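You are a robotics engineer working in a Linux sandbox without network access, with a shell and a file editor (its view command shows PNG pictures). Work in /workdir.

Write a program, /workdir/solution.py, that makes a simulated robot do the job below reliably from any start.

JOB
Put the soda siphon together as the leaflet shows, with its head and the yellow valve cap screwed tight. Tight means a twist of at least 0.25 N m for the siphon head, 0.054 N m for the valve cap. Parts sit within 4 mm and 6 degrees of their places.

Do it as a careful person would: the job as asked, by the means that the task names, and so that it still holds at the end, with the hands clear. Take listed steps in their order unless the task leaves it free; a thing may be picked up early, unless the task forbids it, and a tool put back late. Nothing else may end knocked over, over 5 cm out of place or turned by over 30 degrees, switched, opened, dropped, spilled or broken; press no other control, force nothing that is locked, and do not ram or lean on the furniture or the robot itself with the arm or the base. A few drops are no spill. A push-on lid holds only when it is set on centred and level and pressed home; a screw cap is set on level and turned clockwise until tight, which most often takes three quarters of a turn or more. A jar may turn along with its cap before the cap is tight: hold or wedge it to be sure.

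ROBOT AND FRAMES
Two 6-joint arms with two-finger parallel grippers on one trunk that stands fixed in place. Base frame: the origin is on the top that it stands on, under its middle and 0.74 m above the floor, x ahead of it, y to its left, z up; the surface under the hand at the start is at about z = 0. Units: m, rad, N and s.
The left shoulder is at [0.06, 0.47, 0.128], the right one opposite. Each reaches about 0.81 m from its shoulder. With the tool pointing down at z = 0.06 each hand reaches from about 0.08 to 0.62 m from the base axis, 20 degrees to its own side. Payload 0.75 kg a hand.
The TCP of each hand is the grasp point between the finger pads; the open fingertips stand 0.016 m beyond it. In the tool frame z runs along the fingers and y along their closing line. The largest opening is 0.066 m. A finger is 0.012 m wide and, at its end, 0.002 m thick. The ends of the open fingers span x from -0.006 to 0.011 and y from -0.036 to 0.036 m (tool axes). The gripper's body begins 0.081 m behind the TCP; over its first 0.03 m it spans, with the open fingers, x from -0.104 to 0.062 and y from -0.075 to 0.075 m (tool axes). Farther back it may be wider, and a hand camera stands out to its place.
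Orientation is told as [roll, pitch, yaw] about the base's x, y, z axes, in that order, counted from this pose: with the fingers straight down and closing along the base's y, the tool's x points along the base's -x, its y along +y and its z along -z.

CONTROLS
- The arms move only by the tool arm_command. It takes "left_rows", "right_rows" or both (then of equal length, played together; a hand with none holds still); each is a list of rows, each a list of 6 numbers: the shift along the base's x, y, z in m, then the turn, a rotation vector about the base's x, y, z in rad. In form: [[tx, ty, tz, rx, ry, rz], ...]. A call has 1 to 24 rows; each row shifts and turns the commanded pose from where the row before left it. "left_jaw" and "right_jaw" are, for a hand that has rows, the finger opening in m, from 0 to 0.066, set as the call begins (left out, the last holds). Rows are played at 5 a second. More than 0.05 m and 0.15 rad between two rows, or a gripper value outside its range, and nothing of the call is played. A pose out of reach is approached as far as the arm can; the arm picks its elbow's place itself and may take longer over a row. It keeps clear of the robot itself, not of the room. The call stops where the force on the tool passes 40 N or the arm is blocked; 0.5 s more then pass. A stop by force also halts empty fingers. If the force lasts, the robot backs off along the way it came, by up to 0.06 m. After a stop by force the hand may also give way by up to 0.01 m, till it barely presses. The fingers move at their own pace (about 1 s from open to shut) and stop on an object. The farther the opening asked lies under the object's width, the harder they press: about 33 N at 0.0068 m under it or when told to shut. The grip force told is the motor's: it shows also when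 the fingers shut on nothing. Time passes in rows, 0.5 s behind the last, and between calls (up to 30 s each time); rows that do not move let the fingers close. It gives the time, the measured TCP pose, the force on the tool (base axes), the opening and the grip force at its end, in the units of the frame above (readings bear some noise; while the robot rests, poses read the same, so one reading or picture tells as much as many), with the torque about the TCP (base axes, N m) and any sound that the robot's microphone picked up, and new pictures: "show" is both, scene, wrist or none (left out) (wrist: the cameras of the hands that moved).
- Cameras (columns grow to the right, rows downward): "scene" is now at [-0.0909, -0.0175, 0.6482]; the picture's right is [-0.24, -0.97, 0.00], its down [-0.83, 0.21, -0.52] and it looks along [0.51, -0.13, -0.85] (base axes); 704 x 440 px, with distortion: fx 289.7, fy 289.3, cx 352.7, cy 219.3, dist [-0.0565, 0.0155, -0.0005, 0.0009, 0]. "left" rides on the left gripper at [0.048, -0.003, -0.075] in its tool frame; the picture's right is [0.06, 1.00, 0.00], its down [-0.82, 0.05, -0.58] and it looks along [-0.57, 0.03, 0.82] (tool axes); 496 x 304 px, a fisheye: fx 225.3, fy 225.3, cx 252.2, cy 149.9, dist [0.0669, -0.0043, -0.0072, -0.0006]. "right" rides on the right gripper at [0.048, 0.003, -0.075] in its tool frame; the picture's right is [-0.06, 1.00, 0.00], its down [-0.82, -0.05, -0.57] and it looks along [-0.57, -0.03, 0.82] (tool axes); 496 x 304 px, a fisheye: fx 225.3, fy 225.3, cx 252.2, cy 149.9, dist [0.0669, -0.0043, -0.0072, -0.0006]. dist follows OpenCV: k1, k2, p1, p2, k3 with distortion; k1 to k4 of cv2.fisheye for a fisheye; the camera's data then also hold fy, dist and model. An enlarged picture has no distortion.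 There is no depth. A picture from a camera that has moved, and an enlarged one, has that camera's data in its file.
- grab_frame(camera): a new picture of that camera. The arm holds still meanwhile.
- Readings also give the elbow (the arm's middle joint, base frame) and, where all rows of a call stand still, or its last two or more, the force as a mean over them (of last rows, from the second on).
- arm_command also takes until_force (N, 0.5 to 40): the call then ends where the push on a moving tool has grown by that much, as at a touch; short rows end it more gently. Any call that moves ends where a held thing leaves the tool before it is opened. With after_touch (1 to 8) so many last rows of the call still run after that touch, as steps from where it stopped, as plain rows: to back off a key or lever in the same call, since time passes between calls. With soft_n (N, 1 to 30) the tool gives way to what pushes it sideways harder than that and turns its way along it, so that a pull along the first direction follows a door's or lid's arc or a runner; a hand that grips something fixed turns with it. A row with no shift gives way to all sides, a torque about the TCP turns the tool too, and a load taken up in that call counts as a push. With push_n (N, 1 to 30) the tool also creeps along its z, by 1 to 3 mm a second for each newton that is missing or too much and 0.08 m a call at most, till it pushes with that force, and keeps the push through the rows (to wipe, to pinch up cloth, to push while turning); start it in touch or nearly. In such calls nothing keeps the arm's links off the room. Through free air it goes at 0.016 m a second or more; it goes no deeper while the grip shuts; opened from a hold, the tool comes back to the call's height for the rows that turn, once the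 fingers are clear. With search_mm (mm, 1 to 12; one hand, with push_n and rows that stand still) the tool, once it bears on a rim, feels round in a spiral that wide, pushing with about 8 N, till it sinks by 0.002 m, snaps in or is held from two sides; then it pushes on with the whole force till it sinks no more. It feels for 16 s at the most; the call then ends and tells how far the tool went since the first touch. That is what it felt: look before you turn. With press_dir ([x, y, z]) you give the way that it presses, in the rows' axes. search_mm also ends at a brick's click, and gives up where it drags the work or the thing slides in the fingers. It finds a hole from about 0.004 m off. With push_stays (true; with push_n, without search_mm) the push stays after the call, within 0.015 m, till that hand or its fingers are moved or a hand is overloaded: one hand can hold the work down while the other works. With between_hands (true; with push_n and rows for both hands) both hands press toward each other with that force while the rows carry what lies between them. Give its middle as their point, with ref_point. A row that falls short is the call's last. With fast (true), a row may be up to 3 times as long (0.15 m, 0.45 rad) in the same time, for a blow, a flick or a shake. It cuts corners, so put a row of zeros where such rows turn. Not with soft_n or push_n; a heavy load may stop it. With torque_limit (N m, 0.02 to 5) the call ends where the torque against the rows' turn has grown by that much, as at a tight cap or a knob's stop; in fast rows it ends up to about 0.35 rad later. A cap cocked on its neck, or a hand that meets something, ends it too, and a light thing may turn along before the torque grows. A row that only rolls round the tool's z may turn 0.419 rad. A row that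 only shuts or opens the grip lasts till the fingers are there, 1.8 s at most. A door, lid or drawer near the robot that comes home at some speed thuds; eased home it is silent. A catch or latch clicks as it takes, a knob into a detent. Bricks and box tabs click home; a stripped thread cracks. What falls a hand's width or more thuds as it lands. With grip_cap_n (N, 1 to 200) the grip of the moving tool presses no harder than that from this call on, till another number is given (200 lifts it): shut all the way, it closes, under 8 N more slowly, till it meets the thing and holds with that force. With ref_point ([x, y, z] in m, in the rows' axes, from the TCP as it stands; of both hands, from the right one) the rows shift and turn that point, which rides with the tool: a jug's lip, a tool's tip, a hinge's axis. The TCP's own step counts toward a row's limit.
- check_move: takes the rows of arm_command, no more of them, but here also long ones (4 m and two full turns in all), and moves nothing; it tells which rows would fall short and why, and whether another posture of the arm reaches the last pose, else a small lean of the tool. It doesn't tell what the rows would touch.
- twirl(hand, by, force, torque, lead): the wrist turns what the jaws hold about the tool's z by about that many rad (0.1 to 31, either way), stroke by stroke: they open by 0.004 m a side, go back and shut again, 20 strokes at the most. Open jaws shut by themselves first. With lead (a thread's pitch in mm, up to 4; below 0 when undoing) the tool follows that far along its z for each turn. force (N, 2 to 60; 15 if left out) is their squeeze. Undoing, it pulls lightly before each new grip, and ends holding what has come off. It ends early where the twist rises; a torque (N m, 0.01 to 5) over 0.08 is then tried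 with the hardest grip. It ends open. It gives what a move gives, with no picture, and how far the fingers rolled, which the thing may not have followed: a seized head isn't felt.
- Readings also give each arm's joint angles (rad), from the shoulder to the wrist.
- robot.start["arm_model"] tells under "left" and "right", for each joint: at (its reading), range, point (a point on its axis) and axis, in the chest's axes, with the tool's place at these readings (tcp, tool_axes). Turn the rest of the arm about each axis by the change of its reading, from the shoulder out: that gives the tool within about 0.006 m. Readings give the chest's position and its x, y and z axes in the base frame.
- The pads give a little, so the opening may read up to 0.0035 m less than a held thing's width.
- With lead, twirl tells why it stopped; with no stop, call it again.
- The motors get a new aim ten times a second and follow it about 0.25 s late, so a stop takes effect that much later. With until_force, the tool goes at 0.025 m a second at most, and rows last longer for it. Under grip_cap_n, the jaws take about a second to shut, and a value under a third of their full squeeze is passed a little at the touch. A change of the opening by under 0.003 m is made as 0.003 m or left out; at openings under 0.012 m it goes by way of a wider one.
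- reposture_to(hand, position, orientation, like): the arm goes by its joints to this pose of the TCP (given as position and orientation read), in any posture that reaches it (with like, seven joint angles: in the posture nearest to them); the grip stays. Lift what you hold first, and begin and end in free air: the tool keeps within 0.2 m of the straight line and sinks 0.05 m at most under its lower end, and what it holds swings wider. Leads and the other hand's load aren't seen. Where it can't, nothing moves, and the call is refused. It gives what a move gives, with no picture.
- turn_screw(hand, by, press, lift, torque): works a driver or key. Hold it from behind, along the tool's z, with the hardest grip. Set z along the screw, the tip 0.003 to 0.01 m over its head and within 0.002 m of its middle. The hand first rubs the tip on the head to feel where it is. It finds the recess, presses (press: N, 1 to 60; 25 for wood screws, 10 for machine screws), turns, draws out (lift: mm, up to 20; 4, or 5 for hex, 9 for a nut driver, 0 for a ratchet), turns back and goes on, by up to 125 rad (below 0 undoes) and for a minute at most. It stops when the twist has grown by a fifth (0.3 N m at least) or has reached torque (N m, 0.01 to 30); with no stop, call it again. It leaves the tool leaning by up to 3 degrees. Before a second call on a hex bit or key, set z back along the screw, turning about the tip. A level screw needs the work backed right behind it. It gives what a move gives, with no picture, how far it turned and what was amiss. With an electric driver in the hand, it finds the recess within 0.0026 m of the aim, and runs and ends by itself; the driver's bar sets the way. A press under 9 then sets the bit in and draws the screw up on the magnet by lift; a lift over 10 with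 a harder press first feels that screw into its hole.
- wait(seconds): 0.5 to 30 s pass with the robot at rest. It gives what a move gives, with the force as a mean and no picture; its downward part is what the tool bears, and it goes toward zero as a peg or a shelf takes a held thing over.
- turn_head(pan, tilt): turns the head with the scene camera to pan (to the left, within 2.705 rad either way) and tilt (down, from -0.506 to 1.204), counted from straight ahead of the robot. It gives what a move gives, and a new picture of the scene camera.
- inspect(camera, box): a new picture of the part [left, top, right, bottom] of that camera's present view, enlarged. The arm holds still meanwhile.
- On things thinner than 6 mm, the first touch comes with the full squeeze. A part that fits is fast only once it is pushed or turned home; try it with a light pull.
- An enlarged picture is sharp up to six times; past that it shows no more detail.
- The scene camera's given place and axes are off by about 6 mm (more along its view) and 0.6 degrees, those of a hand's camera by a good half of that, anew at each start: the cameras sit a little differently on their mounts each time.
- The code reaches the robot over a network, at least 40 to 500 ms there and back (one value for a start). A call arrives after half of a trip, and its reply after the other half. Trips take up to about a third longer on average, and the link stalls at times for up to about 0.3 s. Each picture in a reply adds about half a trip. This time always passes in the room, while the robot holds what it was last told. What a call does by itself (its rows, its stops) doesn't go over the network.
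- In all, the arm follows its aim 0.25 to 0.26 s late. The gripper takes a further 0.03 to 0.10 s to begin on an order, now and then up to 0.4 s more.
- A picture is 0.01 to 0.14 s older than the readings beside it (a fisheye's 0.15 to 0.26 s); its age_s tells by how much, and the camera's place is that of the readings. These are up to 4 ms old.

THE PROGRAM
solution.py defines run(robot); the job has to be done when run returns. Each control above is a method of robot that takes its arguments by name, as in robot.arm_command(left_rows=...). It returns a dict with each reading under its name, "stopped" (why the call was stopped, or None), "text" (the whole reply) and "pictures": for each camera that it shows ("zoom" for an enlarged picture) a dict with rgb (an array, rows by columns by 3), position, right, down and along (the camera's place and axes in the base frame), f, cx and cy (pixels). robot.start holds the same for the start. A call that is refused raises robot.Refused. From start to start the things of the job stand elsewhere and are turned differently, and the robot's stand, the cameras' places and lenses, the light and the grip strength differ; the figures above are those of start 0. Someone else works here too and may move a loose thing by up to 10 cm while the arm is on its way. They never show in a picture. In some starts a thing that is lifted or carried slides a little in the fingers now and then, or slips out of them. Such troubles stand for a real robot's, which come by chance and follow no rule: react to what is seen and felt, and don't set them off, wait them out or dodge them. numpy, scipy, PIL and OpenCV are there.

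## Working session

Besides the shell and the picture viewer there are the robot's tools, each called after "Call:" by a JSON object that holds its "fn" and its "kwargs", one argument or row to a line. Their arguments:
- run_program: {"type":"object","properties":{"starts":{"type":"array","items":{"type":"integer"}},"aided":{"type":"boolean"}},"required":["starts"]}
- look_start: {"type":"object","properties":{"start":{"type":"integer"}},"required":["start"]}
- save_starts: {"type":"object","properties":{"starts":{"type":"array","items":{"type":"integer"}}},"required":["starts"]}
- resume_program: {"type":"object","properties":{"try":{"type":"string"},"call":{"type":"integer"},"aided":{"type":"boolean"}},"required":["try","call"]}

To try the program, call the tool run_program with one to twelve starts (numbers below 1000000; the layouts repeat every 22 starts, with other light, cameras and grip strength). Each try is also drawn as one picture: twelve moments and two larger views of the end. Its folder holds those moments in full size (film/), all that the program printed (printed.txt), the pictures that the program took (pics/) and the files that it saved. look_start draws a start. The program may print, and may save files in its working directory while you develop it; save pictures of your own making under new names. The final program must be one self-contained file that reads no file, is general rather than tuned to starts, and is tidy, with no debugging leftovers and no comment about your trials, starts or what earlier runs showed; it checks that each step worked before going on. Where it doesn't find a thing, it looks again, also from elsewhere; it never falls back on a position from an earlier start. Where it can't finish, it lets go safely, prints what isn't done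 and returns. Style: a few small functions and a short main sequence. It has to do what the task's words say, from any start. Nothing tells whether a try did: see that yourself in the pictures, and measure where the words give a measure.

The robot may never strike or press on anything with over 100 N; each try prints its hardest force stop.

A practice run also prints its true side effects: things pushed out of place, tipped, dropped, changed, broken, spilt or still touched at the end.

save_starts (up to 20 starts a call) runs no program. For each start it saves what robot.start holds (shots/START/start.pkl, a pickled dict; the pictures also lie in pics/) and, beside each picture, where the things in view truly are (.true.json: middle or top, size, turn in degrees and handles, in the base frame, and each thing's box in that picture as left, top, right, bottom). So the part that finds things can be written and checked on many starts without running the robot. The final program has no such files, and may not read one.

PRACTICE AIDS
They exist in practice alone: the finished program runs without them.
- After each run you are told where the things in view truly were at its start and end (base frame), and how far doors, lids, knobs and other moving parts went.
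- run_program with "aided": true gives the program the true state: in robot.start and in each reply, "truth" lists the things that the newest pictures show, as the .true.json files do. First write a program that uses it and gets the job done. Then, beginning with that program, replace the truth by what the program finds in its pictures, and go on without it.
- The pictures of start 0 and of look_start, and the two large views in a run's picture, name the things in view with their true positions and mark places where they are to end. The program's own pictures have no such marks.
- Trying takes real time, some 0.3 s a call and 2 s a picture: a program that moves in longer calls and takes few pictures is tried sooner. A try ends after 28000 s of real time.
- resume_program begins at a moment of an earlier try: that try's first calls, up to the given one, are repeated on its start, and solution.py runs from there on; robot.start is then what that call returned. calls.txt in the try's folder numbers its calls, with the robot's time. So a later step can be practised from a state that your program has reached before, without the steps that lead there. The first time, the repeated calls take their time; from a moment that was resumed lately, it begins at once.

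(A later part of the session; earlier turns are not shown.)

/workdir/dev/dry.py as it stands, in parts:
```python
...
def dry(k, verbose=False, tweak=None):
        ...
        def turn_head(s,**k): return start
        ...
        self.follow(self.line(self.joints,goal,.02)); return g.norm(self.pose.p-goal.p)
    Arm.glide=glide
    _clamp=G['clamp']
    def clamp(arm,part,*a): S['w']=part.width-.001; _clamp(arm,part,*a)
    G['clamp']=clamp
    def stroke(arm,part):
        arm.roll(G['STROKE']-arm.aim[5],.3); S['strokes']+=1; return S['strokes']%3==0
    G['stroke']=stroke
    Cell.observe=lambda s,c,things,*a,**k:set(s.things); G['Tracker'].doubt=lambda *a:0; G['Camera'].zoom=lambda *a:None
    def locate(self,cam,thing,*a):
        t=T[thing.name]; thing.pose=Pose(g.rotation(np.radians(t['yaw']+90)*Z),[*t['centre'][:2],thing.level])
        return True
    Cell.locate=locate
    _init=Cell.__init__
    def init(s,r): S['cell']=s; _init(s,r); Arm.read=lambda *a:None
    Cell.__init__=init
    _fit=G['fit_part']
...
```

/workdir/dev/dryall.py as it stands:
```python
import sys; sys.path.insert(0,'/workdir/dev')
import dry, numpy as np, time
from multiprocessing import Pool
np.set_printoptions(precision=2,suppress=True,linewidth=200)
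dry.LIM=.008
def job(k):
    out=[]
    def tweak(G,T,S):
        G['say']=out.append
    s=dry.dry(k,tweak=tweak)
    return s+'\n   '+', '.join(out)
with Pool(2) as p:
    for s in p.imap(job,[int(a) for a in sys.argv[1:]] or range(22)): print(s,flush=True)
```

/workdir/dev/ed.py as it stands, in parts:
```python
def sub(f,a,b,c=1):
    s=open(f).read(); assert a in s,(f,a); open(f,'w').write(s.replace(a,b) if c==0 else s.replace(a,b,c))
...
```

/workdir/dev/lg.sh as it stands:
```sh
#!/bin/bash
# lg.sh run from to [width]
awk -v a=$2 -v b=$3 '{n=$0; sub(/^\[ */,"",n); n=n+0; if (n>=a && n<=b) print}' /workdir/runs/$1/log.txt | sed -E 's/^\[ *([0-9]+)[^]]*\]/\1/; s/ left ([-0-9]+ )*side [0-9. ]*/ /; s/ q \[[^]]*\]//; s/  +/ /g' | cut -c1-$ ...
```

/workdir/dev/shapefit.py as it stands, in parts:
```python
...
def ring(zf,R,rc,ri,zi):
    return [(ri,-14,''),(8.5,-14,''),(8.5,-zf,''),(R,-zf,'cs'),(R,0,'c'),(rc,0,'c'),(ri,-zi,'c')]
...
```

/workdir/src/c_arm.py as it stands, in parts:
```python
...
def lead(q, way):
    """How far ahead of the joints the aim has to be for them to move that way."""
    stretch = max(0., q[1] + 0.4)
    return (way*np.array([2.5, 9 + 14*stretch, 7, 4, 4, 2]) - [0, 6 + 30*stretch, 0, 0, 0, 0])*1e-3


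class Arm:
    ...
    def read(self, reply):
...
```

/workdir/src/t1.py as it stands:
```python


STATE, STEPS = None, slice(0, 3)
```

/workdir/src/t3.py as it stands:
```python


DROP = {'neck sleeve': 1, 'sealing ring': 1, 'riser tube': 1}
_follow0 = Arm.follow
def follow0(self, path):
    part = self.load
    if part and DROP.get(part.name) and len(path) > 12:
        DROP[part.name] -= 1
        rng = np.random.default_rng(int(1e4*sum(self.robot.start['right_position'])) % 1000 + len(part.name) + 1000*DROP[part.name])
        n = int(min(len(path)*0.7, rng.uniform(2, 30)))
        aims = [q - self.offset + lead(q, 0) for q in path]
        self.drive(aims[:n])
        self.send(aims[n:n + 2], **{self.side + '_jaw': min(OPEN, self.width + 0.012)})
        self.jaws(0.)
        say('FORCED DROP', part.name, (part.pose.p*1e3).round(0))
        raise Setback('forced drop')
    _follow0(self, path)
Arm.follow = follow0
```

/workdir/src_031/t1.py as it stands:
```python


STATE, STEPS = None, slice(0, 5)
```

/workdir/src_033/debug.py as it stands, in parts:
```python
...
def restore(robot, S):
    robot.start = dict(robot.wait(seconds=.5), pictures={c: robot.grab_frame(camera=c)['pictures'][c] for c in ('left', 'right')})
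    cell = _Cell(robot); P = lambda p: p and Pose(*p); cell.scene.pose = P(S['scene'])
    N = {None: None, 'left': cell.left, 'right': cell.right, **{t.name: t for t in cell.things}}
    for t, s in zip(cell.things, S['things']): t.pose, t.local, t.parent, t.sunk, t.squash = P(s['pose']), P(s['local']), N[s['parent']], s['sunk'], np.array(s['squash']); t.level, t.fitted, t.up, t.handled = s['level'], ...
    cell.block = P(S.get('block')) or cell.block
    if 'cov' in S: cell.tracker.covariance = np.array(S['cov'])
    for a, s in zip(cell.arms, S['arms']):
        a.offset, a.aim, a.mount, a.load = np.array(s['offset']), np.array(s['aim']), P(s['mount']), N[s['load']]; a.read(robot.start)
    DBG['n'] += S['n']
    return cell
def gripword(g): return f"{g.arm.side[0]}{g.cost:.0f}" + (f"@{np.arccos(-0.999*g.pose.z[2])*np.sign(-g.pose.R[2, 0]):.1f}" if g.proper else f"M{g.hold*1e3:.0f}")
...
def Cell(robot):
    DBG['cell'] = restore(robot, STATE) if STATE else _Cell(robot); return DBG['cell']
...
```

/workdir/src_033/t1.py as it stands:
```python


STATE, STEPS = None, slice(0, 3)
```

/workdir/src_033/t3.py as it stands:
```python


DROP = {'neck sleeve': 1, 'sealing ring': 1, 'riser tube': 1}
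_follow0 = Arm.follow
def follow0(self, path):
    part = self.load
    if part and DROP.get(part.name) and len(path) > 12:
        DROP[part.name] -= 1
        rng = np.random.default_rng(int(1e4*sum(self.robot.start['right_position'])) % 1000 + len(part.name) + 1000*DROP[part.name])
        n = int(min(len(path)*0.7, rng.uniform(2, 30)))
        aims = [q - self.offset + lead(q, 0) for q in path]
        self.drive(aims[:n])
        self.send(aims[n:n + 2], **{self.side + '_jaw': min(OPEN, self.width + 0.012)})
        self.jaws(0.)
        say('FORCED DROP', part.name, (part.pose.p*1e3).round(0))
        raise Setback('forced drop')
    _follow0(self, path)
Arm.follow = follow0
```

```bash
cd /workdir && sed -i 's/Cell.observe=lambda s,c,things,\*a,\*\*k:set(s.things)/Cell.observe=lambda s,c,things,*a,**k:[set(s.things)]/' dev/dry.py && export OMP_NUM_THREADS=1 OPENBLAS_NUM_THREADS=1; time python3 dev/dryall.py 5 18 2>&1 | cut -c1-400; head -30 dev/fallen.py | cut -c1-220; cat dev/fallen_cases.txt | wc -l
```

```text
5: t393 cpu 88 route 61 bottle moved [-0.  0.] [] sleeve:52/156/310 ring:57/135/284 tube:40/304/475 head:45/150/291 cap:45/184/316
   sleeve l0@0.7, ring l3@0.7, tube l0@1.2, head r2@0.0, cap r4@0.0
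18: t508 cpu 121 route 81 bottle moved [0. 0.] ['Setback: the valve cap has to be taken anew.', 'Setback: the valve cap has to be taken anew.'] sleeve:54/157/302 ring:52/139/272 tube:39/318/475 head:43/158/288 cap:217/131/322
      cap r put_down<fetch<start_thread table -3
      cap r jaws<let_go<put_down table -3
      cap r let_go<put_down<fetch table -2
   sleeve l0@0.6, ring l3@0.5, tube l0@1.0, head r2@0.0, cap r29M9, cap r47M9, cap r49@0.6, cap r63@0.0
"""Offline test of Cell.spot on recorded pictures of fallen parts: python3 dev/fallen.py [name filter]"""
import sys,os,pickle,time,numpy as np
sys.path.insert(0,'/workdir/dev')
from replay import Replay, loadpic
from multiprocessing import Pool
G={}; exec(''.join(open('/workdir/src/'+f).read() for f in ('a_geom.py','b_vision.py','c_arm.py','d_cell.py','e_job.py')),G); globals().update({k:v for k,v in G.items() if k[0]!='_'})
np.set_printoptions(precision=2,suppress=True,linewidth=200)
CASES=eval(open('/workdir/dev/fallen_cases.txt').read())
def job(c):
    run,n,name,xy=c; R=Replay('/workdir/runs/'+run); t=Thing([k for k in KINDS if name in k][0]); t.handled=True
    P=np.r_[np.array(xy)*1e-3,.015]; best=None
    for i in range(n-30,n+1):
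        if i in R.pics and R.log[i][0]=='inspect' and R.log[i][1]['camera']=='scene':
            p=loadpic(R.pics[i]); cam=Camera(None,'scene',p); l=cam.pose.inv()(P); px=l[:2]/l[2]*p['f']+[p['cx'],p['cy']]
            d=norm(px-np.array(p['rgb'].shape[1::-1])/2)*l[2]/p['f']
            if best is None or d<=best[0]+.002: best=d,p,cam
    d,p,cam=best; view=View(p,cam); ray=cam.pose.R@np.r_[np.array(p['rgb'].shape[1::-1])/2-view.middle,p['f']]
    cam.zoom=lambda *a: view; cam.patches=lambda tint,h,r: [cam.pose.p+ray*(h-cam.pose.p[2])/ray[2]]
    cell=Cell.__new__(Cell); cell.block=Pose(p=-Z+X*9); seen=[]; _s=G['search']
    def search(v,b,*a):
        m=_s(v,b,*a); seen.append(f"{np.degrees(np.arccos(.9999*b.up[2])):.0f}{'' if b.shape.round else ',%.0f'%np.degrees(np.arctan2(b.up[1],-b.up[0]))}:{m.score*100:.0f}/{np.count_nonzero(m.weights)}"); return m
    G['search']=search; t0=time.process_time(); scr=np.array([[9,9,9,.01]])
    m=cell.spot(cam,[*t.twins(False)],scr); m=(G.get('richer') or better)(m,cell.spot(cam,[*t.twins(True)],scr)); seen.append('|'); m=cell.propped(m); G['search']=_s
    im=(255*(view.rgb/255.)**.8).astype(np.uint8)[...,::-1].copy(); px=view.project(m.body.pose(m.points))
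    for q,w in zip(px,m.weights): cv2.circle(im,tuple(int(v) for v in q*16),14,(0,255,0) if w else (255,0,255),-1,cv2.LINE_AA,4)
    lo=np.maximum(px.min(0)-25,0).astype(int); hi=(px.max(0)+25).astype(int); cv2.imwrite(f'/workdir/v/f_{name}_{run}_{n}.png',im[lo[1]:hi[1],lo[0]:hi[0]])
    return f"{run}@{n} {name} d{d*1e3:.0f} {time.process_time()-t0:.0f}s => {m.score:.2f} z{m.body.pose.z} p{m.body.pose.p*1e3} | "+' '.join(sorted(seen[:seen.index('|')],key=lambda s:-int(s.split(':')[1].split('/')[0]))
with Pool(2) as pool:
    for s in pool.imap(job,[c for c in CASES if not sys.argv[1:] or c[2] in sys.argv[1:]]): print(s,flush=True)
6
real	2m2.713s
user	3m28.573s
sys	0m0.902s
```

```bash
cd /workdir && export OMP_NUM_THREADS=1 OPENBLAS_NUM_THREADS=1; mkdir -p /tmp/old && sed 's#/workdir/src/#/workdir/src_033/#; s/:\[set(s.things)\]/:set(s.things)/' dev/dry.py > /tmp/old/dry.py && sed 's#/workdir/dev#/tmp/old#' dev/dryall.py > /tmp/old/dryall.py && (cd /tmp/old && python3 dryall.py 18 2>&1 | cut -c1-400); sed -n 70,110p dev/dry.py | cut -c1-260; cat runs/030_start502/printed.txt; grep -l . runs/*_start{18,40,106,128,238,304,326,414,612,700,722}/printed.txt 2>/dev/null
```

```text
18: t510 cpu 120 route 80 bottle moved [0. 0.] ['Setback: the valve cap has to be taken anew.', 'Setback: the valve cap has to be taken anew.'] sleeve:53/157/302 ring:59/137/281 tube:39/314/471 head:43/158/288 cap:217/131/322
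      cap r put_down<fetch<start_thread table -3
      cap r jaws<let_go<put_down table -3
      cap r let_go<put_down<fetch table -2
   sleeve l0@0.6, ring l3@0.5, tube l0@1.0, head r2@0.0, cap r29M9, cap r47M9, cap r49@0.6, cap r63@0.0
    Arm.send=send; Arm.calibrate=lambda s:None
    def glide(self,goal,*a,**k):
        self.follow(self.line(self.joints,goal,.02)); return g.norm(self.pose.p-goal.p)
    Arm.glide=glide
    _clamp=G['clamp']
    def clamp(arm,part,*a): S['w']=part.width-.001; _clamp(arm,part,*a)
    G['clamp']=clamp
    def stroke(arm,part):
        arm.roll(G['STROKE']-arm.aim[5],.3); S['strokes']+=1; return S['strokes']%3==0
    G['stroke']=stroke
    Cell.observe=lambda s,c,things,*a,**k:[set(s.things)]; G['Tracker'].doubt=lambda *a:0; G['Camera'].zoom=lambda *a:None
    def locate(self,cam,thing,*a):
        t=T[thing.name]; thing.pose=Pose(g.rotation(np.radians(t['yaw']+90)*Z),[*t['centre'][:2],thing.level])
        return True
    Cell.locate=locate
    _init=Cell.__init__
    def init(s,r): S['cell']=s; _init(s,r); Arm.read=lambda *a:None
    Cell.__init__=init
    _fit=G['fit_part']
    def fit_part(cell,part,*a):
        S['part']=part
        if part in cell.things[1:][G['STEPS']]: _fit(cell,part,*a)
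    _ch=G['choose_grip']
    def choose_grip(cell,arms,part,below=None):
        g=_ch(cell,arms,part,below)
        if part is not cell.bottle or g.cost>15: G['say'](f"{part.name.split()[-1]} {g.arm.side[0]}{g.cost:.0f}" + (f"@{np.arccos(-0.999*g.pose.z[2])*np.sign(-g.pose.R[2, 0]):.1f}" if g.proper else f"M{g.hold*1e3:.0f}"))
        return g
    G['choose_grip']=choose_grip
    G['fit_part']=fit_part
    msgs=[]; G['print']=lambda *a: msgs.append(' '.join(map(str,a)))
    if tweak: tweak(G,T,S)
    import time; t0=time.process_time(); _route=Cell.route
    def route(*a):
        t=time.process_time(); r=_route(*a); S['c']=S.get('c',0)+time.process_time()-t; return r
    Cell.route=route
    G['run'](R())
    b=S['cell'].bottle.pose.p[:2]-T['bottle']['centre'][:2]
    s=f"{k}: t{S['t']:.0f} cpu {time.process_time()-t0:.0f} route {S['c']:.0f} bottle moved {np.round(b*1e3)} {msgs} "+' '.join(f'{n}:{len(v)}/{np.mean(v)*1e3:.0f}/{max(v)*1e3:.0f}' for n,v in S.get('hi',{}).items())
    for key,v in S['res'].items():
        if v<LIM and not (key[3]=='limit' and v>0): s+=f"\n      {key[0]} {key[1]} {key[2]} {key[3]} {v*1e3:.0f}"
    return s
Setback: the valve cap has to be taken anew.
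runs/032_start700/printed.txt
runs/034_start722/printed.txt
```

```bash
cd /workdir && ls runs/034_start721/cp_* runs/034_start722/cp_*; dev/lg.sh 034_start721 325 345 200; python3 - <<'E'
import glob
S=eval(open(glob.glob('runs/034_start721/cp_*ring.txt')[0]).read())
S['things'][2].update(pose=None,handled=True,sunk=-1.); S['n']=330
open('src/t1.py','w').write('\n\nSTATE, STEPS = '+repr(S)+', slice(1, 2)\n')
E
sed -n 326,333p runs/034_start721/calls.txt | cut -c1-150; ./build.sh src/e_job.py src/t1.py src/debug.py
```

```text
runs/034_start721/cp_13_sleeve.txt
runs/034_start721/cp_280_ring.txt
runs/034_start722/cp_15_sleeve.txt
runs/034_start722/cp_211_ring.txt
runs/034_start722/cp_356_tube.txt
325 left jaws 0.0 {} -> 0.0 16.3
325 FORCED DROP sealing ring [153. 143. 79.]
325 left move by [ 31. -218. 209.] to [169. -76. 283.] err [ -13.9 218.3 -183.5] [ 1.9 -4. -99.2] w 0.0
325 SETBACK forced drop
328 left move by [115. 307. 170.] to [270. 450. 270.] err [-0. -1.1 -4.1] [0.1 0.4 0.4] w 0.0
330 see AFRESH, s.sle 81/110 d0.8/28, s.bot 85/188 d0.6/6 | [ 0.2 0.7 199.5] tilt [-0. 0.1]
332 see AFRESH, s.tub 86/174 d2.5/27 | [-71.5 163.2 108. ] tilt [ 0. -0.]
334 see AFRESH, s.hea 90/371 d1.1/28 | [ -50.3 -172.2 35.5] tilt [-0. 0.]
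326 453.2 s wait
327 460.9 s arm_command
328 465.9 s arm_command
329 467.0 s wait
330 467.1 s inspect
331 468.6 s wait
332 468.7 s inspect
333 470.1 s wait
1689 solution.py
```

```bash
cd /workdir && python3 - <<'E'
exec(open('dev/ed.py').read())
sub(G,"N[s['load']]; a.read(robot.start)\n","N[s['load']]; a.read(robot.start)\n        if S.get('resync'): a.aim = a.q + lead(a.q, 0); a.travelled = 2.\n")
sub('src/t1.py',"{'n': 330,","{'resync': 1, 'n': 330,")
E
./build.sh src/e_job.py src/t1.py src/debug.py
```

```text
1690 solution.py
```

Call:
{"fn": "resume_program", "kwargs": {
  "try": "034_start721",
  "call": 330
}}

```text
start 721: the program ran to its end; ended at 675 s after 134 calls; force stops 0; side effects: none; picture: runs/035_start721/film.png
truly, at the start (base frame, m): siphon bottle middle [0.175, -0.082, 0.111], turned -68.0 degrees; neck sleeve middle [0.18, 0.2, 0.034], turned -123.0 degrees; sealing ring middle [0.142, 0.141, 0.035], turned -123.0 degrees; riser tube middle [0.105, 0.082, 0.108], turned -123.0 degrees; siphon head middle [0.122, -0.254, 0.036], turned -51.0 degrees; valve cap middle [0.002, -0.32, 0.009], turned -56.0 degrees; leaflet middle [0.317, -0.394, 0.133], turned -87.0 degrees
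truly, at the end (base frame, m): siphon bottle middle [0.175, -0.082, 0.111], turned -68.0 degrees; neck sleeve middle [0.175, -0.081, 0.2], turned 31.0 degrees; sealing ring middle [0.175, -0.081, 0.228], turned 0.0 degrees; riser tube middle [0.105, 0.082, 0.108], turned -123.0 degrees; siphon head middle [0.122, -0.254, 0.036], turned -51.0 degrees; valve cap middle [0.002, -0.32, 0.009], turned -56.0 degrees; leaflet middle [0.317, -0.394, 0.133], turned -87.0 degrees; drying block middle [0.142, 0.141, 0.017], turned -123.0 degrees
```

```bash
cd /workdir && dev/lg.sh 035_start721 345 480 260 | grep -v "glide\|move"
```

```text
354 locate s.rin 85/164 d6.3/15, s.rin 21/54 d9.0/15, s.rin 3/111 d5.8/15, s.rin 5/204 d1.1/15, s.rin 4/209 d1.7/15, s.rin 4/207 d4.6/15, s.rin 4/225 d6.1/15, s.rin 6/165 d8.5/15, s.rin 6/173 d1.9/15, s.rin 4/175 d4.2/15, s.rin 2/191 d0.9/15, s.rin 8/200 d1.4/
356 see AFRESH, s.cap 92/80 d4.3/28 | [-171.2 -239.4 9. ] tilt [-0. -0.1]
356 grip sealing ring l3@0.6 up [0. 0. 1.]
357 left jaws 0.065 {} -> 0.0648 0.1
361 see l.rin 98/194 d6.2/20 | [-27.6 216.8 35.9] tilt [-5. -7.5] off[ 0. 1.4 -0.6 2.7 3.7 -0.4]
373 see l.rin 85/213 d1.8/9 | [-27.7 216.8 35.9] tilt [-5.4 -8. ] off[ 0. 1.6 -0.6 2.6 3.8 -0.4]
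393 see l.rin 96/197 d0.4/7 | [-27.8 216.8 36. ] tilt [-5.5 -8.2] off[ 0.1 1.6 -0.6 2.6 3.9 -0.4]
394 left jaws 0.0 {'grip_cap_n': 8} -> 0.032 5.1
407 see l.rin 93/171 d0.7/8 | [-26.8 216. 55.7] tilt [-5.4 -8.8] off[ 0.1 1.6 -0.6 2.6 3.9 -0.4]
411 right jaws 0.066 {} -> 0.066 0.1
416 see r.sle 79/137 d5.0/23, r.bot 71/165 d1.5/8 | [ 0.3 0.6 199.5] tilt [0. 0.1] off[-1. 0.5 -0.3 1.4 3. 1.1]
418 see l.rin 94/185 d0.2/5 | [ -0.6 2.3 262.8] tilt [-0. 0.3] off[-0.1 1.7 -0.7 2.6 3.9 -0.5]
422 see l.rin 94/137 d0.1/5, r.rin 84/76 d9.5/22, s.rin 43/38 d6.2/23, l.sle 75/175 d0.6/9, r.sle 82/123 d0.4/4, s.sle 77/104 d0.8/7, l.bot 68/85 d0.3/3, r.bot 79/139 d0.1/3, s.bot 86/100 d0.5/6, s.rin 67/42 d0.3/6 | [ -2.5 2.5 271.8] tilt [-1.1 -0. ] off[-0.3
427 see l.rin 93/158 d0.0/3, r.rin 76/99 d0.5/8, s.rin 79/46 d0.5/8, l.sle 71/158 d0.4/3, r.sle 74/163 d0.3/3, s.sle 77/62 d0.2/5, l.bot 87/110 d0.3/3, r.bot 75/159 d0.1/3, s.bot 91/95 d0.3/5 | [ 2.2 1.7 246. ] tilt [ 0.1 -0.2] off[-0.3 1. -0.9 2.6 3.5 -0.4]
444 see l.rin 93/150 d0.2/3, r.rin 82/97 d0.3/8, s.rin 75/49 d0.3/9, l.sle 81/140 d0.2/3, r.sle 74/141 d0.4/3, s.sle 56/39 d0.5/5, l.bot 87/118 d0.2/3, r.bot 78/155 d0.0/3, s.bot 92/86 d0.2/5 | [ 1.1 0.1 240.4] tilt [-0.3 -0.3] off[-0.3 1. -0.9 2.7 3.5 -0.4]
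452 see l.rin 89/137 d0.3/3, r.rin 88/86 d0.8/7, s.rin 84/45 d0.6/7, l.sle 86/76 d0.7/3, r.sle 47/81 d0.2/3, s.sle 30/29 d0.9/5, l.bot 86/122 d0.3/3, r.bot 74/159 d0.3/3, s.bot 98/74 d0.1/4, s.sle 30/30 d0.9/4 | [ 0. 0.5 231.1] tilt [ 0. -0.1] off[-0.3 1. -0.8
453 left jaws 0.051000000000000004 {} -> 0.0508 0.0
458 see l.rin 97/194 d0.1/11, r.rin 93/178 d0.4/8, s.rin 85/164 d0.7/9, l.bot 86/148 d0.3/4, r.bot 79/188 d0.0/3, s.bot 87/141 d0.5/4 | [ 0.3 0.6 228.1] tilt [ 0.1 -0. ] off[-0.3 1. -0.9 2.6 3.5 -0.5]
458 seated [-0.07 0.53 0.05] [ 0. -0. -0.]
```

```bash
cd /workdir && printf '\n\nSTATE, STEPS = None, slice(0, 3)\n' > src/t1.py && cat > src/t4.py <<'E'


_init0 = Cell.__init__
def init0(self, robot):
    for pan in (0.7, -0.7): robot.turn_head(pan=pan, tilt=0.15)
    _init0(self, robot)
Cell.__init__ = init0
E
./build.sh src/e_job.py src/t1.py src/t3.py src/t4.py src/debug.py; cp -r src src_036
```

```text
1715 solution.py
```

Call:
{"fn": "run_program", "kwargs": {
  "starts": [722,723,724,725,726,727]
}}

```text
start 722: the program ran to its end; ended at 886 s after 632 calls; force stops 0; side effects: none; picture: runs/036_start722/film.png
truly, at the start (base frame, m): siphon bottle middle [0.172, -0.06, 0.111], turned -90.0 degrees; neck sleeve middle [0.241, 0.256, 0.034], turned -84.0 degrees; sealing ring middle [0.249, 0.186, 0.035], turned -84.0 degrees; riser tube middle [0.256, 0.116, 0.108], turned -84.0 degrees; siphon head middle [0.078, -0.185, 0.036], turned -80.0 degrees; valve cap middle [0.155, -0.383, 0.009], turned -83.0 degrees; drying block middle [0.249, 0.186, 0.017], turned -84.0 degrees; leaflet middle [0.359, -0.438, 0.133], turned -104.0 degrees
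truly, at the end (base frame, m): siphon bottle middle [0.156, -0.06, 0.111], turned -90.0 degrees; neck sleeve middle [0.156, -0.061, 0.2], turned -117.0 degrees; sealing ring middle [0.156, -0.06, 0.228], turned 24.0 degrees; riser tube middle [0.156, -0.06, 0.147], turned -147.0 degrees; siphon head middle [0.078, -0.185, 0.036], turned -80.0 degrees; valve cap middle [0.155, -0.383, 0.009], turned -83.0 degrees; leaflet middle [0.359, -0.438, 0.133], turned -104.0 degrees; drying block middle [0.248, 0.186, 0.017], turned -84.0 degrees
Setback: forced drop.
Setback: forced drop.
Setback: forced drop.

start 723: the program ran to its end; ended at 1068 s after 544 calls; force stops 0; side effects: none; picture: runs/036_start723/film.png
truly, at the start (base frame, m): siphon bottle middle [0.164, -0.066, 0.111], turned -103.0 degrees; neck sleeve middle [0.205, 0.242, 0.034], turned -75.0 degrees; sealing ring middle [0.224, 0.174, 0.035], turned -75.0 degrees; riser tube middle [0.242, 0.107, 0.108], turned -75.0 degrees; siphon head middle [0.194, -0.217, 0.036], turned -32.0 degrees; valve cap middle [0.105, -0.276, 0.009], turned -91.0 degrees; leaflet middle [0.4, -0.414, 0.133], turned -102.0 degrees; drying block middle [0.224, 0.174, 0.017], turned -75.0 degrees
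truly, at the end (base frame, m): siphon bottle middle [0.164, -0.066, 0.111], turned -103.0 degrees; neck sleeve middle [0.165, -0.066, 0.2], turned 17.0 degrees; sealing ring middle [0.165, -0.066, 0.228], turned -11.0 degrees; riser tube middle [0.164, -0.066, 0.147], turned -55.0 degrees; siphon head middle [0.194, -0.217, 0.036], turned -32.0 degrees; valve cap middle [0.105, -0.276, 0.009], turned -91.0 degrees; leaflet middle [0.4, -0.414, 0.133], turned -102.0 degrees; drying block middle [0.224, 0.174, 0.017], turned -75.0 degrees
Setback: forced drop.
Setback: forced drop.
Setback: forced drop.

start 724: the program ran to its end; ended at 882 s after 580 calls; force stops 0; side effects: none; picture: runs/036_start724/film.png
truly, at the start (base frame, m): siphon bottle middle [0.173, -0.117, 0.111], turned -77.0 degrees; neck sleeve middle [0.176, 0.264, 0.034], turned -57.0 degrees; sealing ring middle [0.215, 0.205, 0.035], turned -57.0 degrees; riser tube middle [0.253, 0.146, 0.108], turned -57.0 degrees; siphon head middle [0.152, -0.244, 0.036], turned -80.0 degrees; valve cap middle [0.007, -0.28, 0.009], turned -57.0 degrees; leaflet middle [0.364, -0.376, 0.133], turned -91.0 degrees; drying block middle [0.215, 0.205, 0.017], turned -57.0 degrees
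truly, at the end (base frame, m): siphon bottle middle [0.173, -0.117, 0.111], turned -77.0 degrees; neck sleeve middle [0.173, -0.118, 0.2], turned 44.0 degrees; sealing ring middle [0.173, -0.118, 0.228], turned -140.0 degrees; riser tube middle [0.173, -0.118, 0.147], turned -29.0 degrees; siphon head middle [0.152, -0.244, 0.036], turned -80.0 degrees; valve cap middle [0.007, -0.28, 0.009], turned -57.0 degrees; leaflet middle [0.364, -0.376, 0.133], turned -91.0 degrees; drying block middle [0.215, 0.205, 0.017], turned -57.0 degrees
Setback: forced drop.
Setback: forced drop.
Setback: forced drop.

start 725: the program ran to its end; ended at 1867 s after 795 calls; force stops 0; side effects: none; picture: runs/036_start725/film.png
truly, at the start (base frame, m): siphon bottle middle [0.134, 0.002, 0.111], turned -110.0 degrees; neck sleeve middle [0.076, 0.261, 0.034], turned -61.0 degrees; sealing ring middle [0.109, 0.199, 0.035], turned -61.0 degrees; riser tube middle [0.143, 0.138, 0.108], turned -61.0 degrees; siphon head middle [0.088, -0.197, 0.036], turned -41.0 degrees; valve cap middle [0.011, -0.287, 0.009], turned -129.0 degrees; drying block middle [0.109, 0.199, 0.017], turned -61.0 degrees; leaflet middle [0.401, -0.361, 0.133], turned -87.0 degrees
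truly, at the end (base frame, m): siphon bottle middle [0.134, 0.002, 0.111], turned -110.0 degrees; neck sleeve middle [0.14, 0.005, 0.241], turned -149.0 degrees; sealing ring middle [0.109, 0.2, 0.035], turned -62.0 degrees; riser tube middle [0.143, 0.139, 0.108], turned -62.0 degrees; siphon head middle [0.088, -0.197, 0.036], turned -41.0 degrees; valve cap middle [0.011, -0.287, 0.009], turned -129.0 degrees; leaflet middle [0.401, -0.361, 0.133], turned -87.0 degrees; drying block middle [0.109, 0.2, 0.017], turned -62.0 degrees
Setback: forced drop.
Setback: the neck sleeve is not seen in its place.
Setback: the neck sleeve is not where it was seen.
Setback: the neck sleeve is not where it was seen.
Setback: the neck sleeve is not where it was seen.
Setback: the neck sleeve is nowhere to be seen.
Setback: the neck sleeve is not where it was seen.
Setback: the neck sleeve is not where it was seen.
Setback: the neck sleeve is nowhere to be seen.
Not fitted: neck sleeve, sealing ring, riser tube, siphon head, valve cap

start 726: the program ran to its end; ended at 1464 s after 818 calls; force stops 0; side effects: none; picture: runs/036_start726/film.png
truly, at the start (base frame, m): siphon bottle middle [0.185, -0.083, 0.111], turned -69.0 degrees; neck sleeve middle [0.155, 0.218, 0.034], turned -103.0 degrees; sealing ring middle [0.139, 0.149, 0.035], turned -103.0 degrees; riser tube middle [0.123, 0.081, 0.108], turned -103.0 degrees; siphon head middle [0.176, -0.263, 0.036], turned -95.0 degrees; valve cap middle [0.053, -0.272, 0.009], turned -116.0 degrees; leaflet middle [0.414, -0.355, 0.133], turned -83.0 degrees
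truly, at the end (base frame, m): siphon bottle middle [0.185, -0.083, 0.111], turned -69.0 degrees; neck sleeve middle [0.185, -0.083, 0.2], turned -2.0 degrees; sealing ring middle [0.335, 0.157, 0.017], turned 109.0 degrees; riser tube middle [0.123, 0.081, 0.108], turned -103.0 degrees; siphon head middle [0.176, -0.263, 0.036], turned -95.0 degrees; valve cap middle [0.053, -0.272, 0.009], turned -116.0 degrees; leaflet middle [0.414, -0.355, 0.133], turned -83.0 degrees; drying block middle [0.139, 0.149, 0.017], turned -103.0 degrees
Setback: forced drop.
Setback: forced drop.
Setback: the sealing ring is not where it was seen.
Setback: the sealing ring is not where it was seen.
Setback: the sealing ring is not where it was seen.
Setback: the sealing ring is not where it was seen.
Setback: the sealing ring does not go down into its place.
Setback: the left arm was stopped (it fell short or its load slipped).
Setback: the left arm was stopped (stopped in row 4 (left hand): the held thing left the tool; the commanded pose is now the measured one).
Setback: the sealing ring is not where it was seen.
Setback: the left arm was stopped (stopped in row 24 (left hand): the arm was blocked; the commanded pose is now the measured one).
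Setback: the sealing ring has to be taken anew.
Not fitted: sealing ring, riser tube, siphon head, valve cap

start 727: the program ran to its end; ended at 1540 s after 918 calls; force stops 0; side effects: none; picture: runs/036_start727/film.png
truly, at the start (base frame, m): siphon bottle middle [0.185, -0.062, 0.111], turned -73.0 degrees; neck sleeve middle [0.275, 0.202, 0.034], turned -108.0 degrees; sealing ring middle [0.253, 0.136, 0.035], turned -108.0 degrees; riser tube middle [0.231, 0.069, 0.108], turned -108.0 degrees; siphon head middle [0.033, -0.127, 0.036], turned -62.0 degrees; valve cap middle [0.144, -0.235, 0.009], turned -66.0 degrees; drying block middle [0.253, 0.136, 0.017], turned -108.0 degrees; leaflet middle [0.374, -0.405, 0.133], turned -70.0 degrees
truly, at the end (base frame, m): siphon bottle middle [0.185, -0.062, 0.111], turned -73.0 degrees; neck sleeve middle [0.186, -0.062, 0.2], turned -5.0 degrees; sealing ring middle [0.185, -0.062, 0.228], turned -111.0 degrees; riser tube middle [0.185, -0.062, 0.147], turned -147.0 degrees; siphon head middle [0.033, -0.127, 0.036], turned -62.0 degrees; valve cap middle [0.144, -0.235, 0.009], turned -66.0 degrees; leaflet middle [0.374, -0.405, 0.133], turned -70.0 degrees; drying block middle [0.253, 0.136, 0.017], turned -108.0 degrees
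Setback: forced drop.
Setback: the neck sleeve is nowhere to be seen.
Setback: the neck sleeve is not where it was seen.
Setback: forced drop.
Setback: forced drop.
Setback: the hand does not get to the riser tube.
Setback: the riser tube is not where it was seen.
Setback: the riser tube has to be taken anew.
```

```bash
cd /workdir; grep "SETBACK\|FORCED\|!!\|grip " runs/036_start725/log.txt | cut -c1-180; echo; grep "SETBACK\|FORCED\|!!\|grip " runs/036_start726/log.txt | cut -c1-180; ls runs/036_start725/pics | head -4
```

```text
[ 32   49s   67w  15c] grip neck sleeve l1@0.6 up [0. 0. 1.]
[ 78  139s  119w  21c] FORCED DROP neck sleeve [203. 273. 101.]
[ 78  139s  119w  21c] SETBACK forced drop
[105  188s  187w  41c] grip neck sleeve l7@-1.6 up [-1.  -0.   0.1]
[191  346s  367w  84c] SETBACK the neck sleeve is not seen in its place
[254  563s  655w 188c] grip neck sleeve r26@1.2 up [-1.   0.   0.1]
[262  589s  677w 195c] SETBACK the neck sleeve is not where it was seen
[278  627s  715w 204c] grip neck sleeve r26@-1.2 up [-1.   0.   0.1]
[286  656s  743w 212c] SETBACK the neck sleeve is not where it was seen
[363  868s 1036w 317c] grip neck sleeve l1@0.6 up [0. 0. 1.]
[371  892s 1059w 324c] SETBACK the neck sleeve is not where it was seen
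[547 1294s 1484w 500c] SETBACK the neck sleeve is nowhere to be seen
[582 1359s 1568w 537c] grip neck sleeve r9@-1.2 up [-1.   0.   0.1]
[590 1383s 1586w 542c] SETBACK the neck sleeve is not where it was seen
[606 1419s 1612w 547c] grip neck sleeve r10@1.6 up [-1.   0.   0.1]
[615 1447s 1630w 552c] SETBACK the neck sleeve is not where it was seen
[794 1864s 2062w 736c] SETBACK the neck sleeve is nowhere to be seen

[ 35   35s   77w  23c] grip neck sleeve l0@0.6 up [0. 0. 1.]
[ 84  117s  119w  29c] FORCED DROP neck sleeve [161. 211. 116.]
[ 84  117s  119w  29c] SETBACK forced drop
[110  177s  222w  67c] grip neck sleeve l0@0.6 up [0. 0. 1.]
[213  315s  369w  91c] grip sealing ring l3@0.6 up [0. 0. 1.]
[252  387s  424w  99c] FORCED DROP sealing ring [166. 271.  91.]
[252  387s  424w  99c] SETBACK forced drop
[331  569s  728w 211c] grip sealing ring l2@1.6 up [-1.  0.  0.]
[338  586s  751w 218c] SETBACK the sealing ring is not where it was seen
[399  718s  980w 304c] grip sealing ring l3@-1.2 up [-1.  0.  0.]
[407  737s  996w 308c] SETBACK the sealing ring is not where it was seen
[489  898s 1206w 393c] grip sealing ring l1@1.2 up [-1.  0.  0.]
[496  915s 1219w 398c] SETBACK the sealing ring is not where it was seen
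[556 1023s 1350w 459c] grip sealing ring l5@1.2 up [-1.  0.  0.]
[563 1040s 1364w 464c] SETBACK the sealing ring is not where it was seen
[621 1142s 1490w 519c] grip sealing ring l11@0.5 up [-0.13 -0.52  0.85]
[710 1264s 1623w 544c] SETBACK the sealing ring does not go down into its place
[714 1281s 1638w 547c] SETBACK the left arm was stopped (it fell short or its load slipped)
[721 1292s 1648w 550c]    !! arm_command stopped in row 4 (left hand): the held thing left the tool; the commanded pose is now the measured one ['heard: thud', 'stopped in row 4 (l
[721 1292s 1648w 550c] SETBACK the left arm was stopped (stopped in row 4 (left hand): the held thing left the tool; the commanded pose is now the measured one)
[725 1295s 1652w 551c] SETBACK the sealing ring is not where it was seen
[728 1312s 1662w 553c]    !! arm_command stopped in row 24 (left hand): the arm was blocked; the commanded pose is now the measured one ['stopped in row 24 (left hand): the arm was
[728 1312s 1662w 553c] SETBACK the left arm was stopped (stopped in row 24 (left hand): the arm was blocked; the commanded pose is now the measured one)
[755 1349s 1709w 569c] grip sealing ring l27M3 up [-0.  0. -1.]
[815 1451s 1779w 576c] SETBACK the sealing ring has to be taken anew
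000_left.json
000_left.png
000_right.json
000_right.png
```

View /workdir/runs/036_start725/film.png

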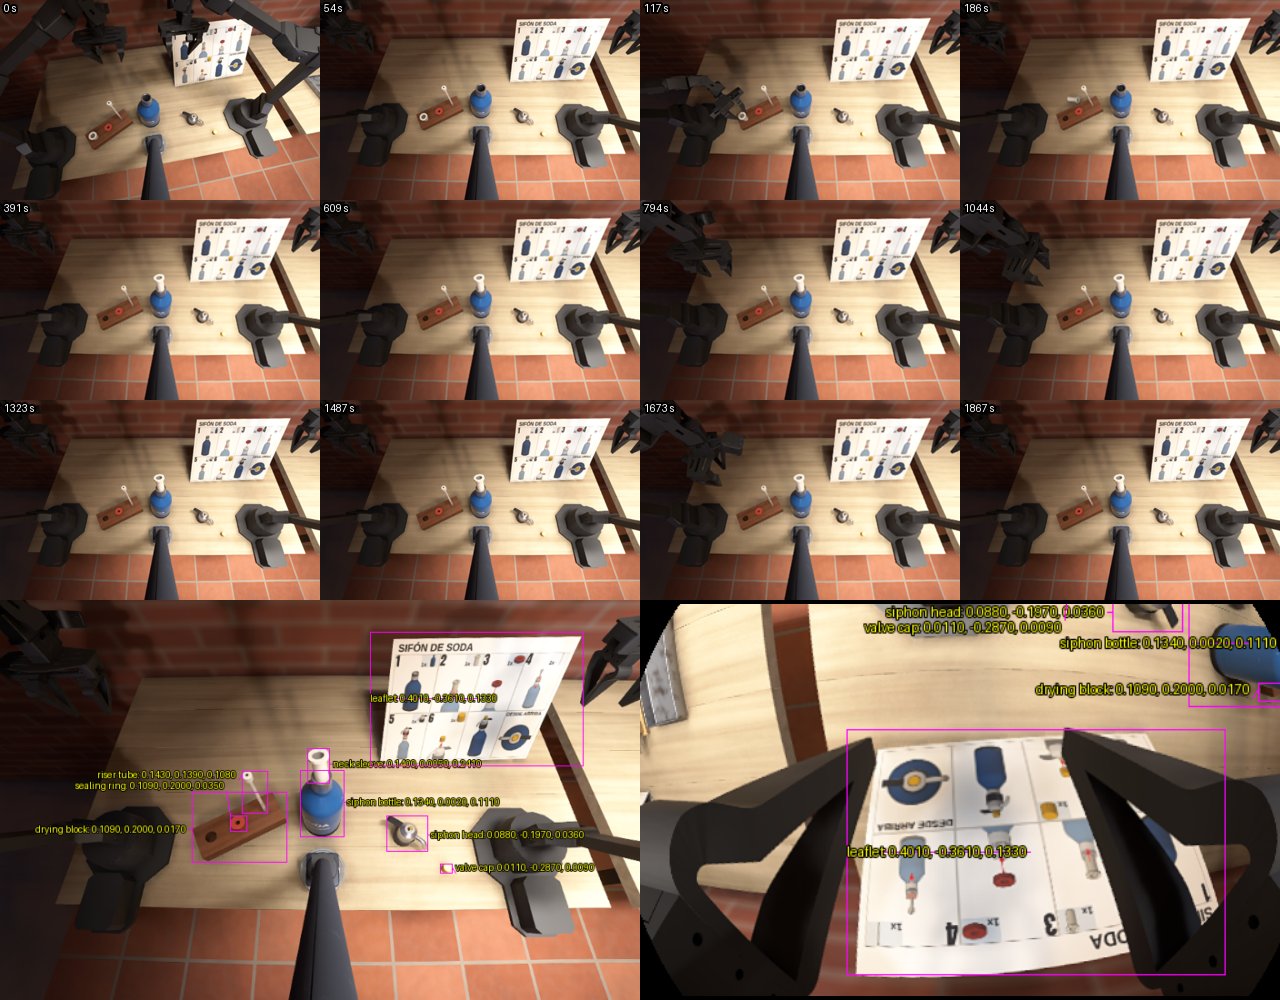

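```bash
cd /workdir && dev/lg.sh 036_start725 140 200 420 | sed -E 's/off\[[^]]*\]//'
```

```text
141 left glide by [ 0. 0. 15.] err [-0.8 -0.8 1.8] [-0.1 -0. 0. ] F [0.6, -2.4, 0.4] w 0.0239
143 see l.sle 90/306 d0.7/8 | [ 51.2 244.1 31.5] tilt [ 83.4 -12.1] 
146 left move by [ -42. -242. 240.] to [146. 4. 281.] err [0.1 0.8 2.2] [ 0.2 -0.1 -0. ] w 0.0236
147 right jaws 0.066 {} -> 0.066 0.0
149 right move by [-42. 340. -50.] to [ 177. -110. 280.] err [ 1.1 -1.4 -2.5] [-0.4 0.3 -0. ] w 0.066
151 see r.bot 81/217 d27.1/28 | [ 0. 0.1 111. ] tilt [-0.1 0. ] 
153 see l.sle 12/348 d2.0/3, l.sle 12/348 d2.0/3 | [ 0.6 -0.3 283.7] tilt [-0.1 -0.2] 
155 see AFRESH, l.sle 72/265 d8.8/13 | [ 2. -0. 275.2] tilt [ 0.2 -2.6] 
159 see l.sle 76/232 d0.2/4, r.sle 83/119 d1.6/28, s.sle 75/218 d1.6/28, l.bot 81/174 d0.7/6, r.bot 84/208 d0.6/5, s.bot 87/198 d0.5/6 | [ 1.5 0.8 273.8] tilt [-0.8 -3.4] 
160 left move by [ -1. -1. -13.] to [144. 6. 272.] err [ 0.2 -0.5 0.4] [-0.1 -0.2 -0.1] w 0.0236
164 see l.sle 79/204 d0.4/3, r.sle 82/106 d0.4/6, s.sle 79/310 d1.1/7, l.bot 83/209 d0.2/3, r.bot 83/289 d0.6/3, s.bot 89/230 d0.4/5 | [ 0.1 -0.4 262.1] tilt [-0.1 -0.2] 
167 left glide by [-0.2 0.7 -6.6] err [-0.2 0.2 -1. ] [ 0.2 -0.3 0.4] F [4.4, -6.4, -0.5] w 0.0236
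171 see l.sle 77/293 d0.1/3, r.sle 73/229 d0.2/5, s.sle 77/312 d0.4/6, l.bot 79/202 d0.3/3, r.bot 85/240 d0.6/3, s.bot 90/233 d0.1/4 | [ -0.6 0.3 254.2] tilt [ 0.2 -0.3] 
177 left glide by [ 0.4 -0.1 -16.7] err [-0.5 0. 1. ] [-0. -0.2 -1.1] F [-0.5, 2.5, -1.3] w 0.0236
181 see l.sle 69/227 d0.1/3, r.sle 72/196 d0.5/6, s.sle 75/275 d0.8/6, l.bot 80/175 d0.4/3, r.bot 79/223 d0.1/3, s.bot 89/227 d0.1/4 | [ -0.8 0.1 239. ] tilt [-0.1 -0.2] 
182 left jaws 0.0426 {} -> 0.0427 0.1
183 left move by [39. 6. 5.] to [182. 12. 256.] err [-0. -0.4 -0.3] [-0.2 0.1 0.2] w 0.0427
187 see l.sle 29/221 d4.2/10, r.sle 24/219 d4.9/8, s.sle 22/260 d5.6/8, l.bot 77/166 d0.5/6, r.bot 84/209 d0.2/3, s.bot 93/139 d0.2/4, l.sle 28/221 d4.5/8, r.sle 23/219 d4.8/8, s.sle 21/255 d7.2/8 | [ -0.2 0.3 199.5] tilt [-0. -0.] 
191 see AFRESH, l.sle 32/126 d18.8/28, r.sle 41/133 d21.3/28, s.sle 26/162 d1.3/28, l.bot 77/124 d0.5/28, r.bot 83/152 d0.6/28, s.bot 90/126 d0.4/28, l.sle 33/148 d4.7/14, r.sle 33/141 d15.9/14, s.sle 29/167 d2.3/14 | [ -0.2 0.1 199.5] tilt [0. 0.] 
191 SETBACK the neck sleeve is not seen in its place
194 left move by [ 88. 438. 13.] to [270. 450. 270.] err [ 0.6 -1.4 -4.7] [ 0.1 1. -0. ] w 0.0427
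196 right move by [ 47. -338. 37.] to [ 220. -450. 330.] err [0.2 1.6 2.1] [-0.3 0.1 0.4] w 0.066
198 see AFRESH, s.sle 22/113 d2.9/28, s.bot 88/174 d0.3/28, s.sle 26/107 d3.1/23 | [ -0. 0.2 199.5] tilt [0. 0.]
199 left jaws 0.066 {} -> 0.0657 0.1
```

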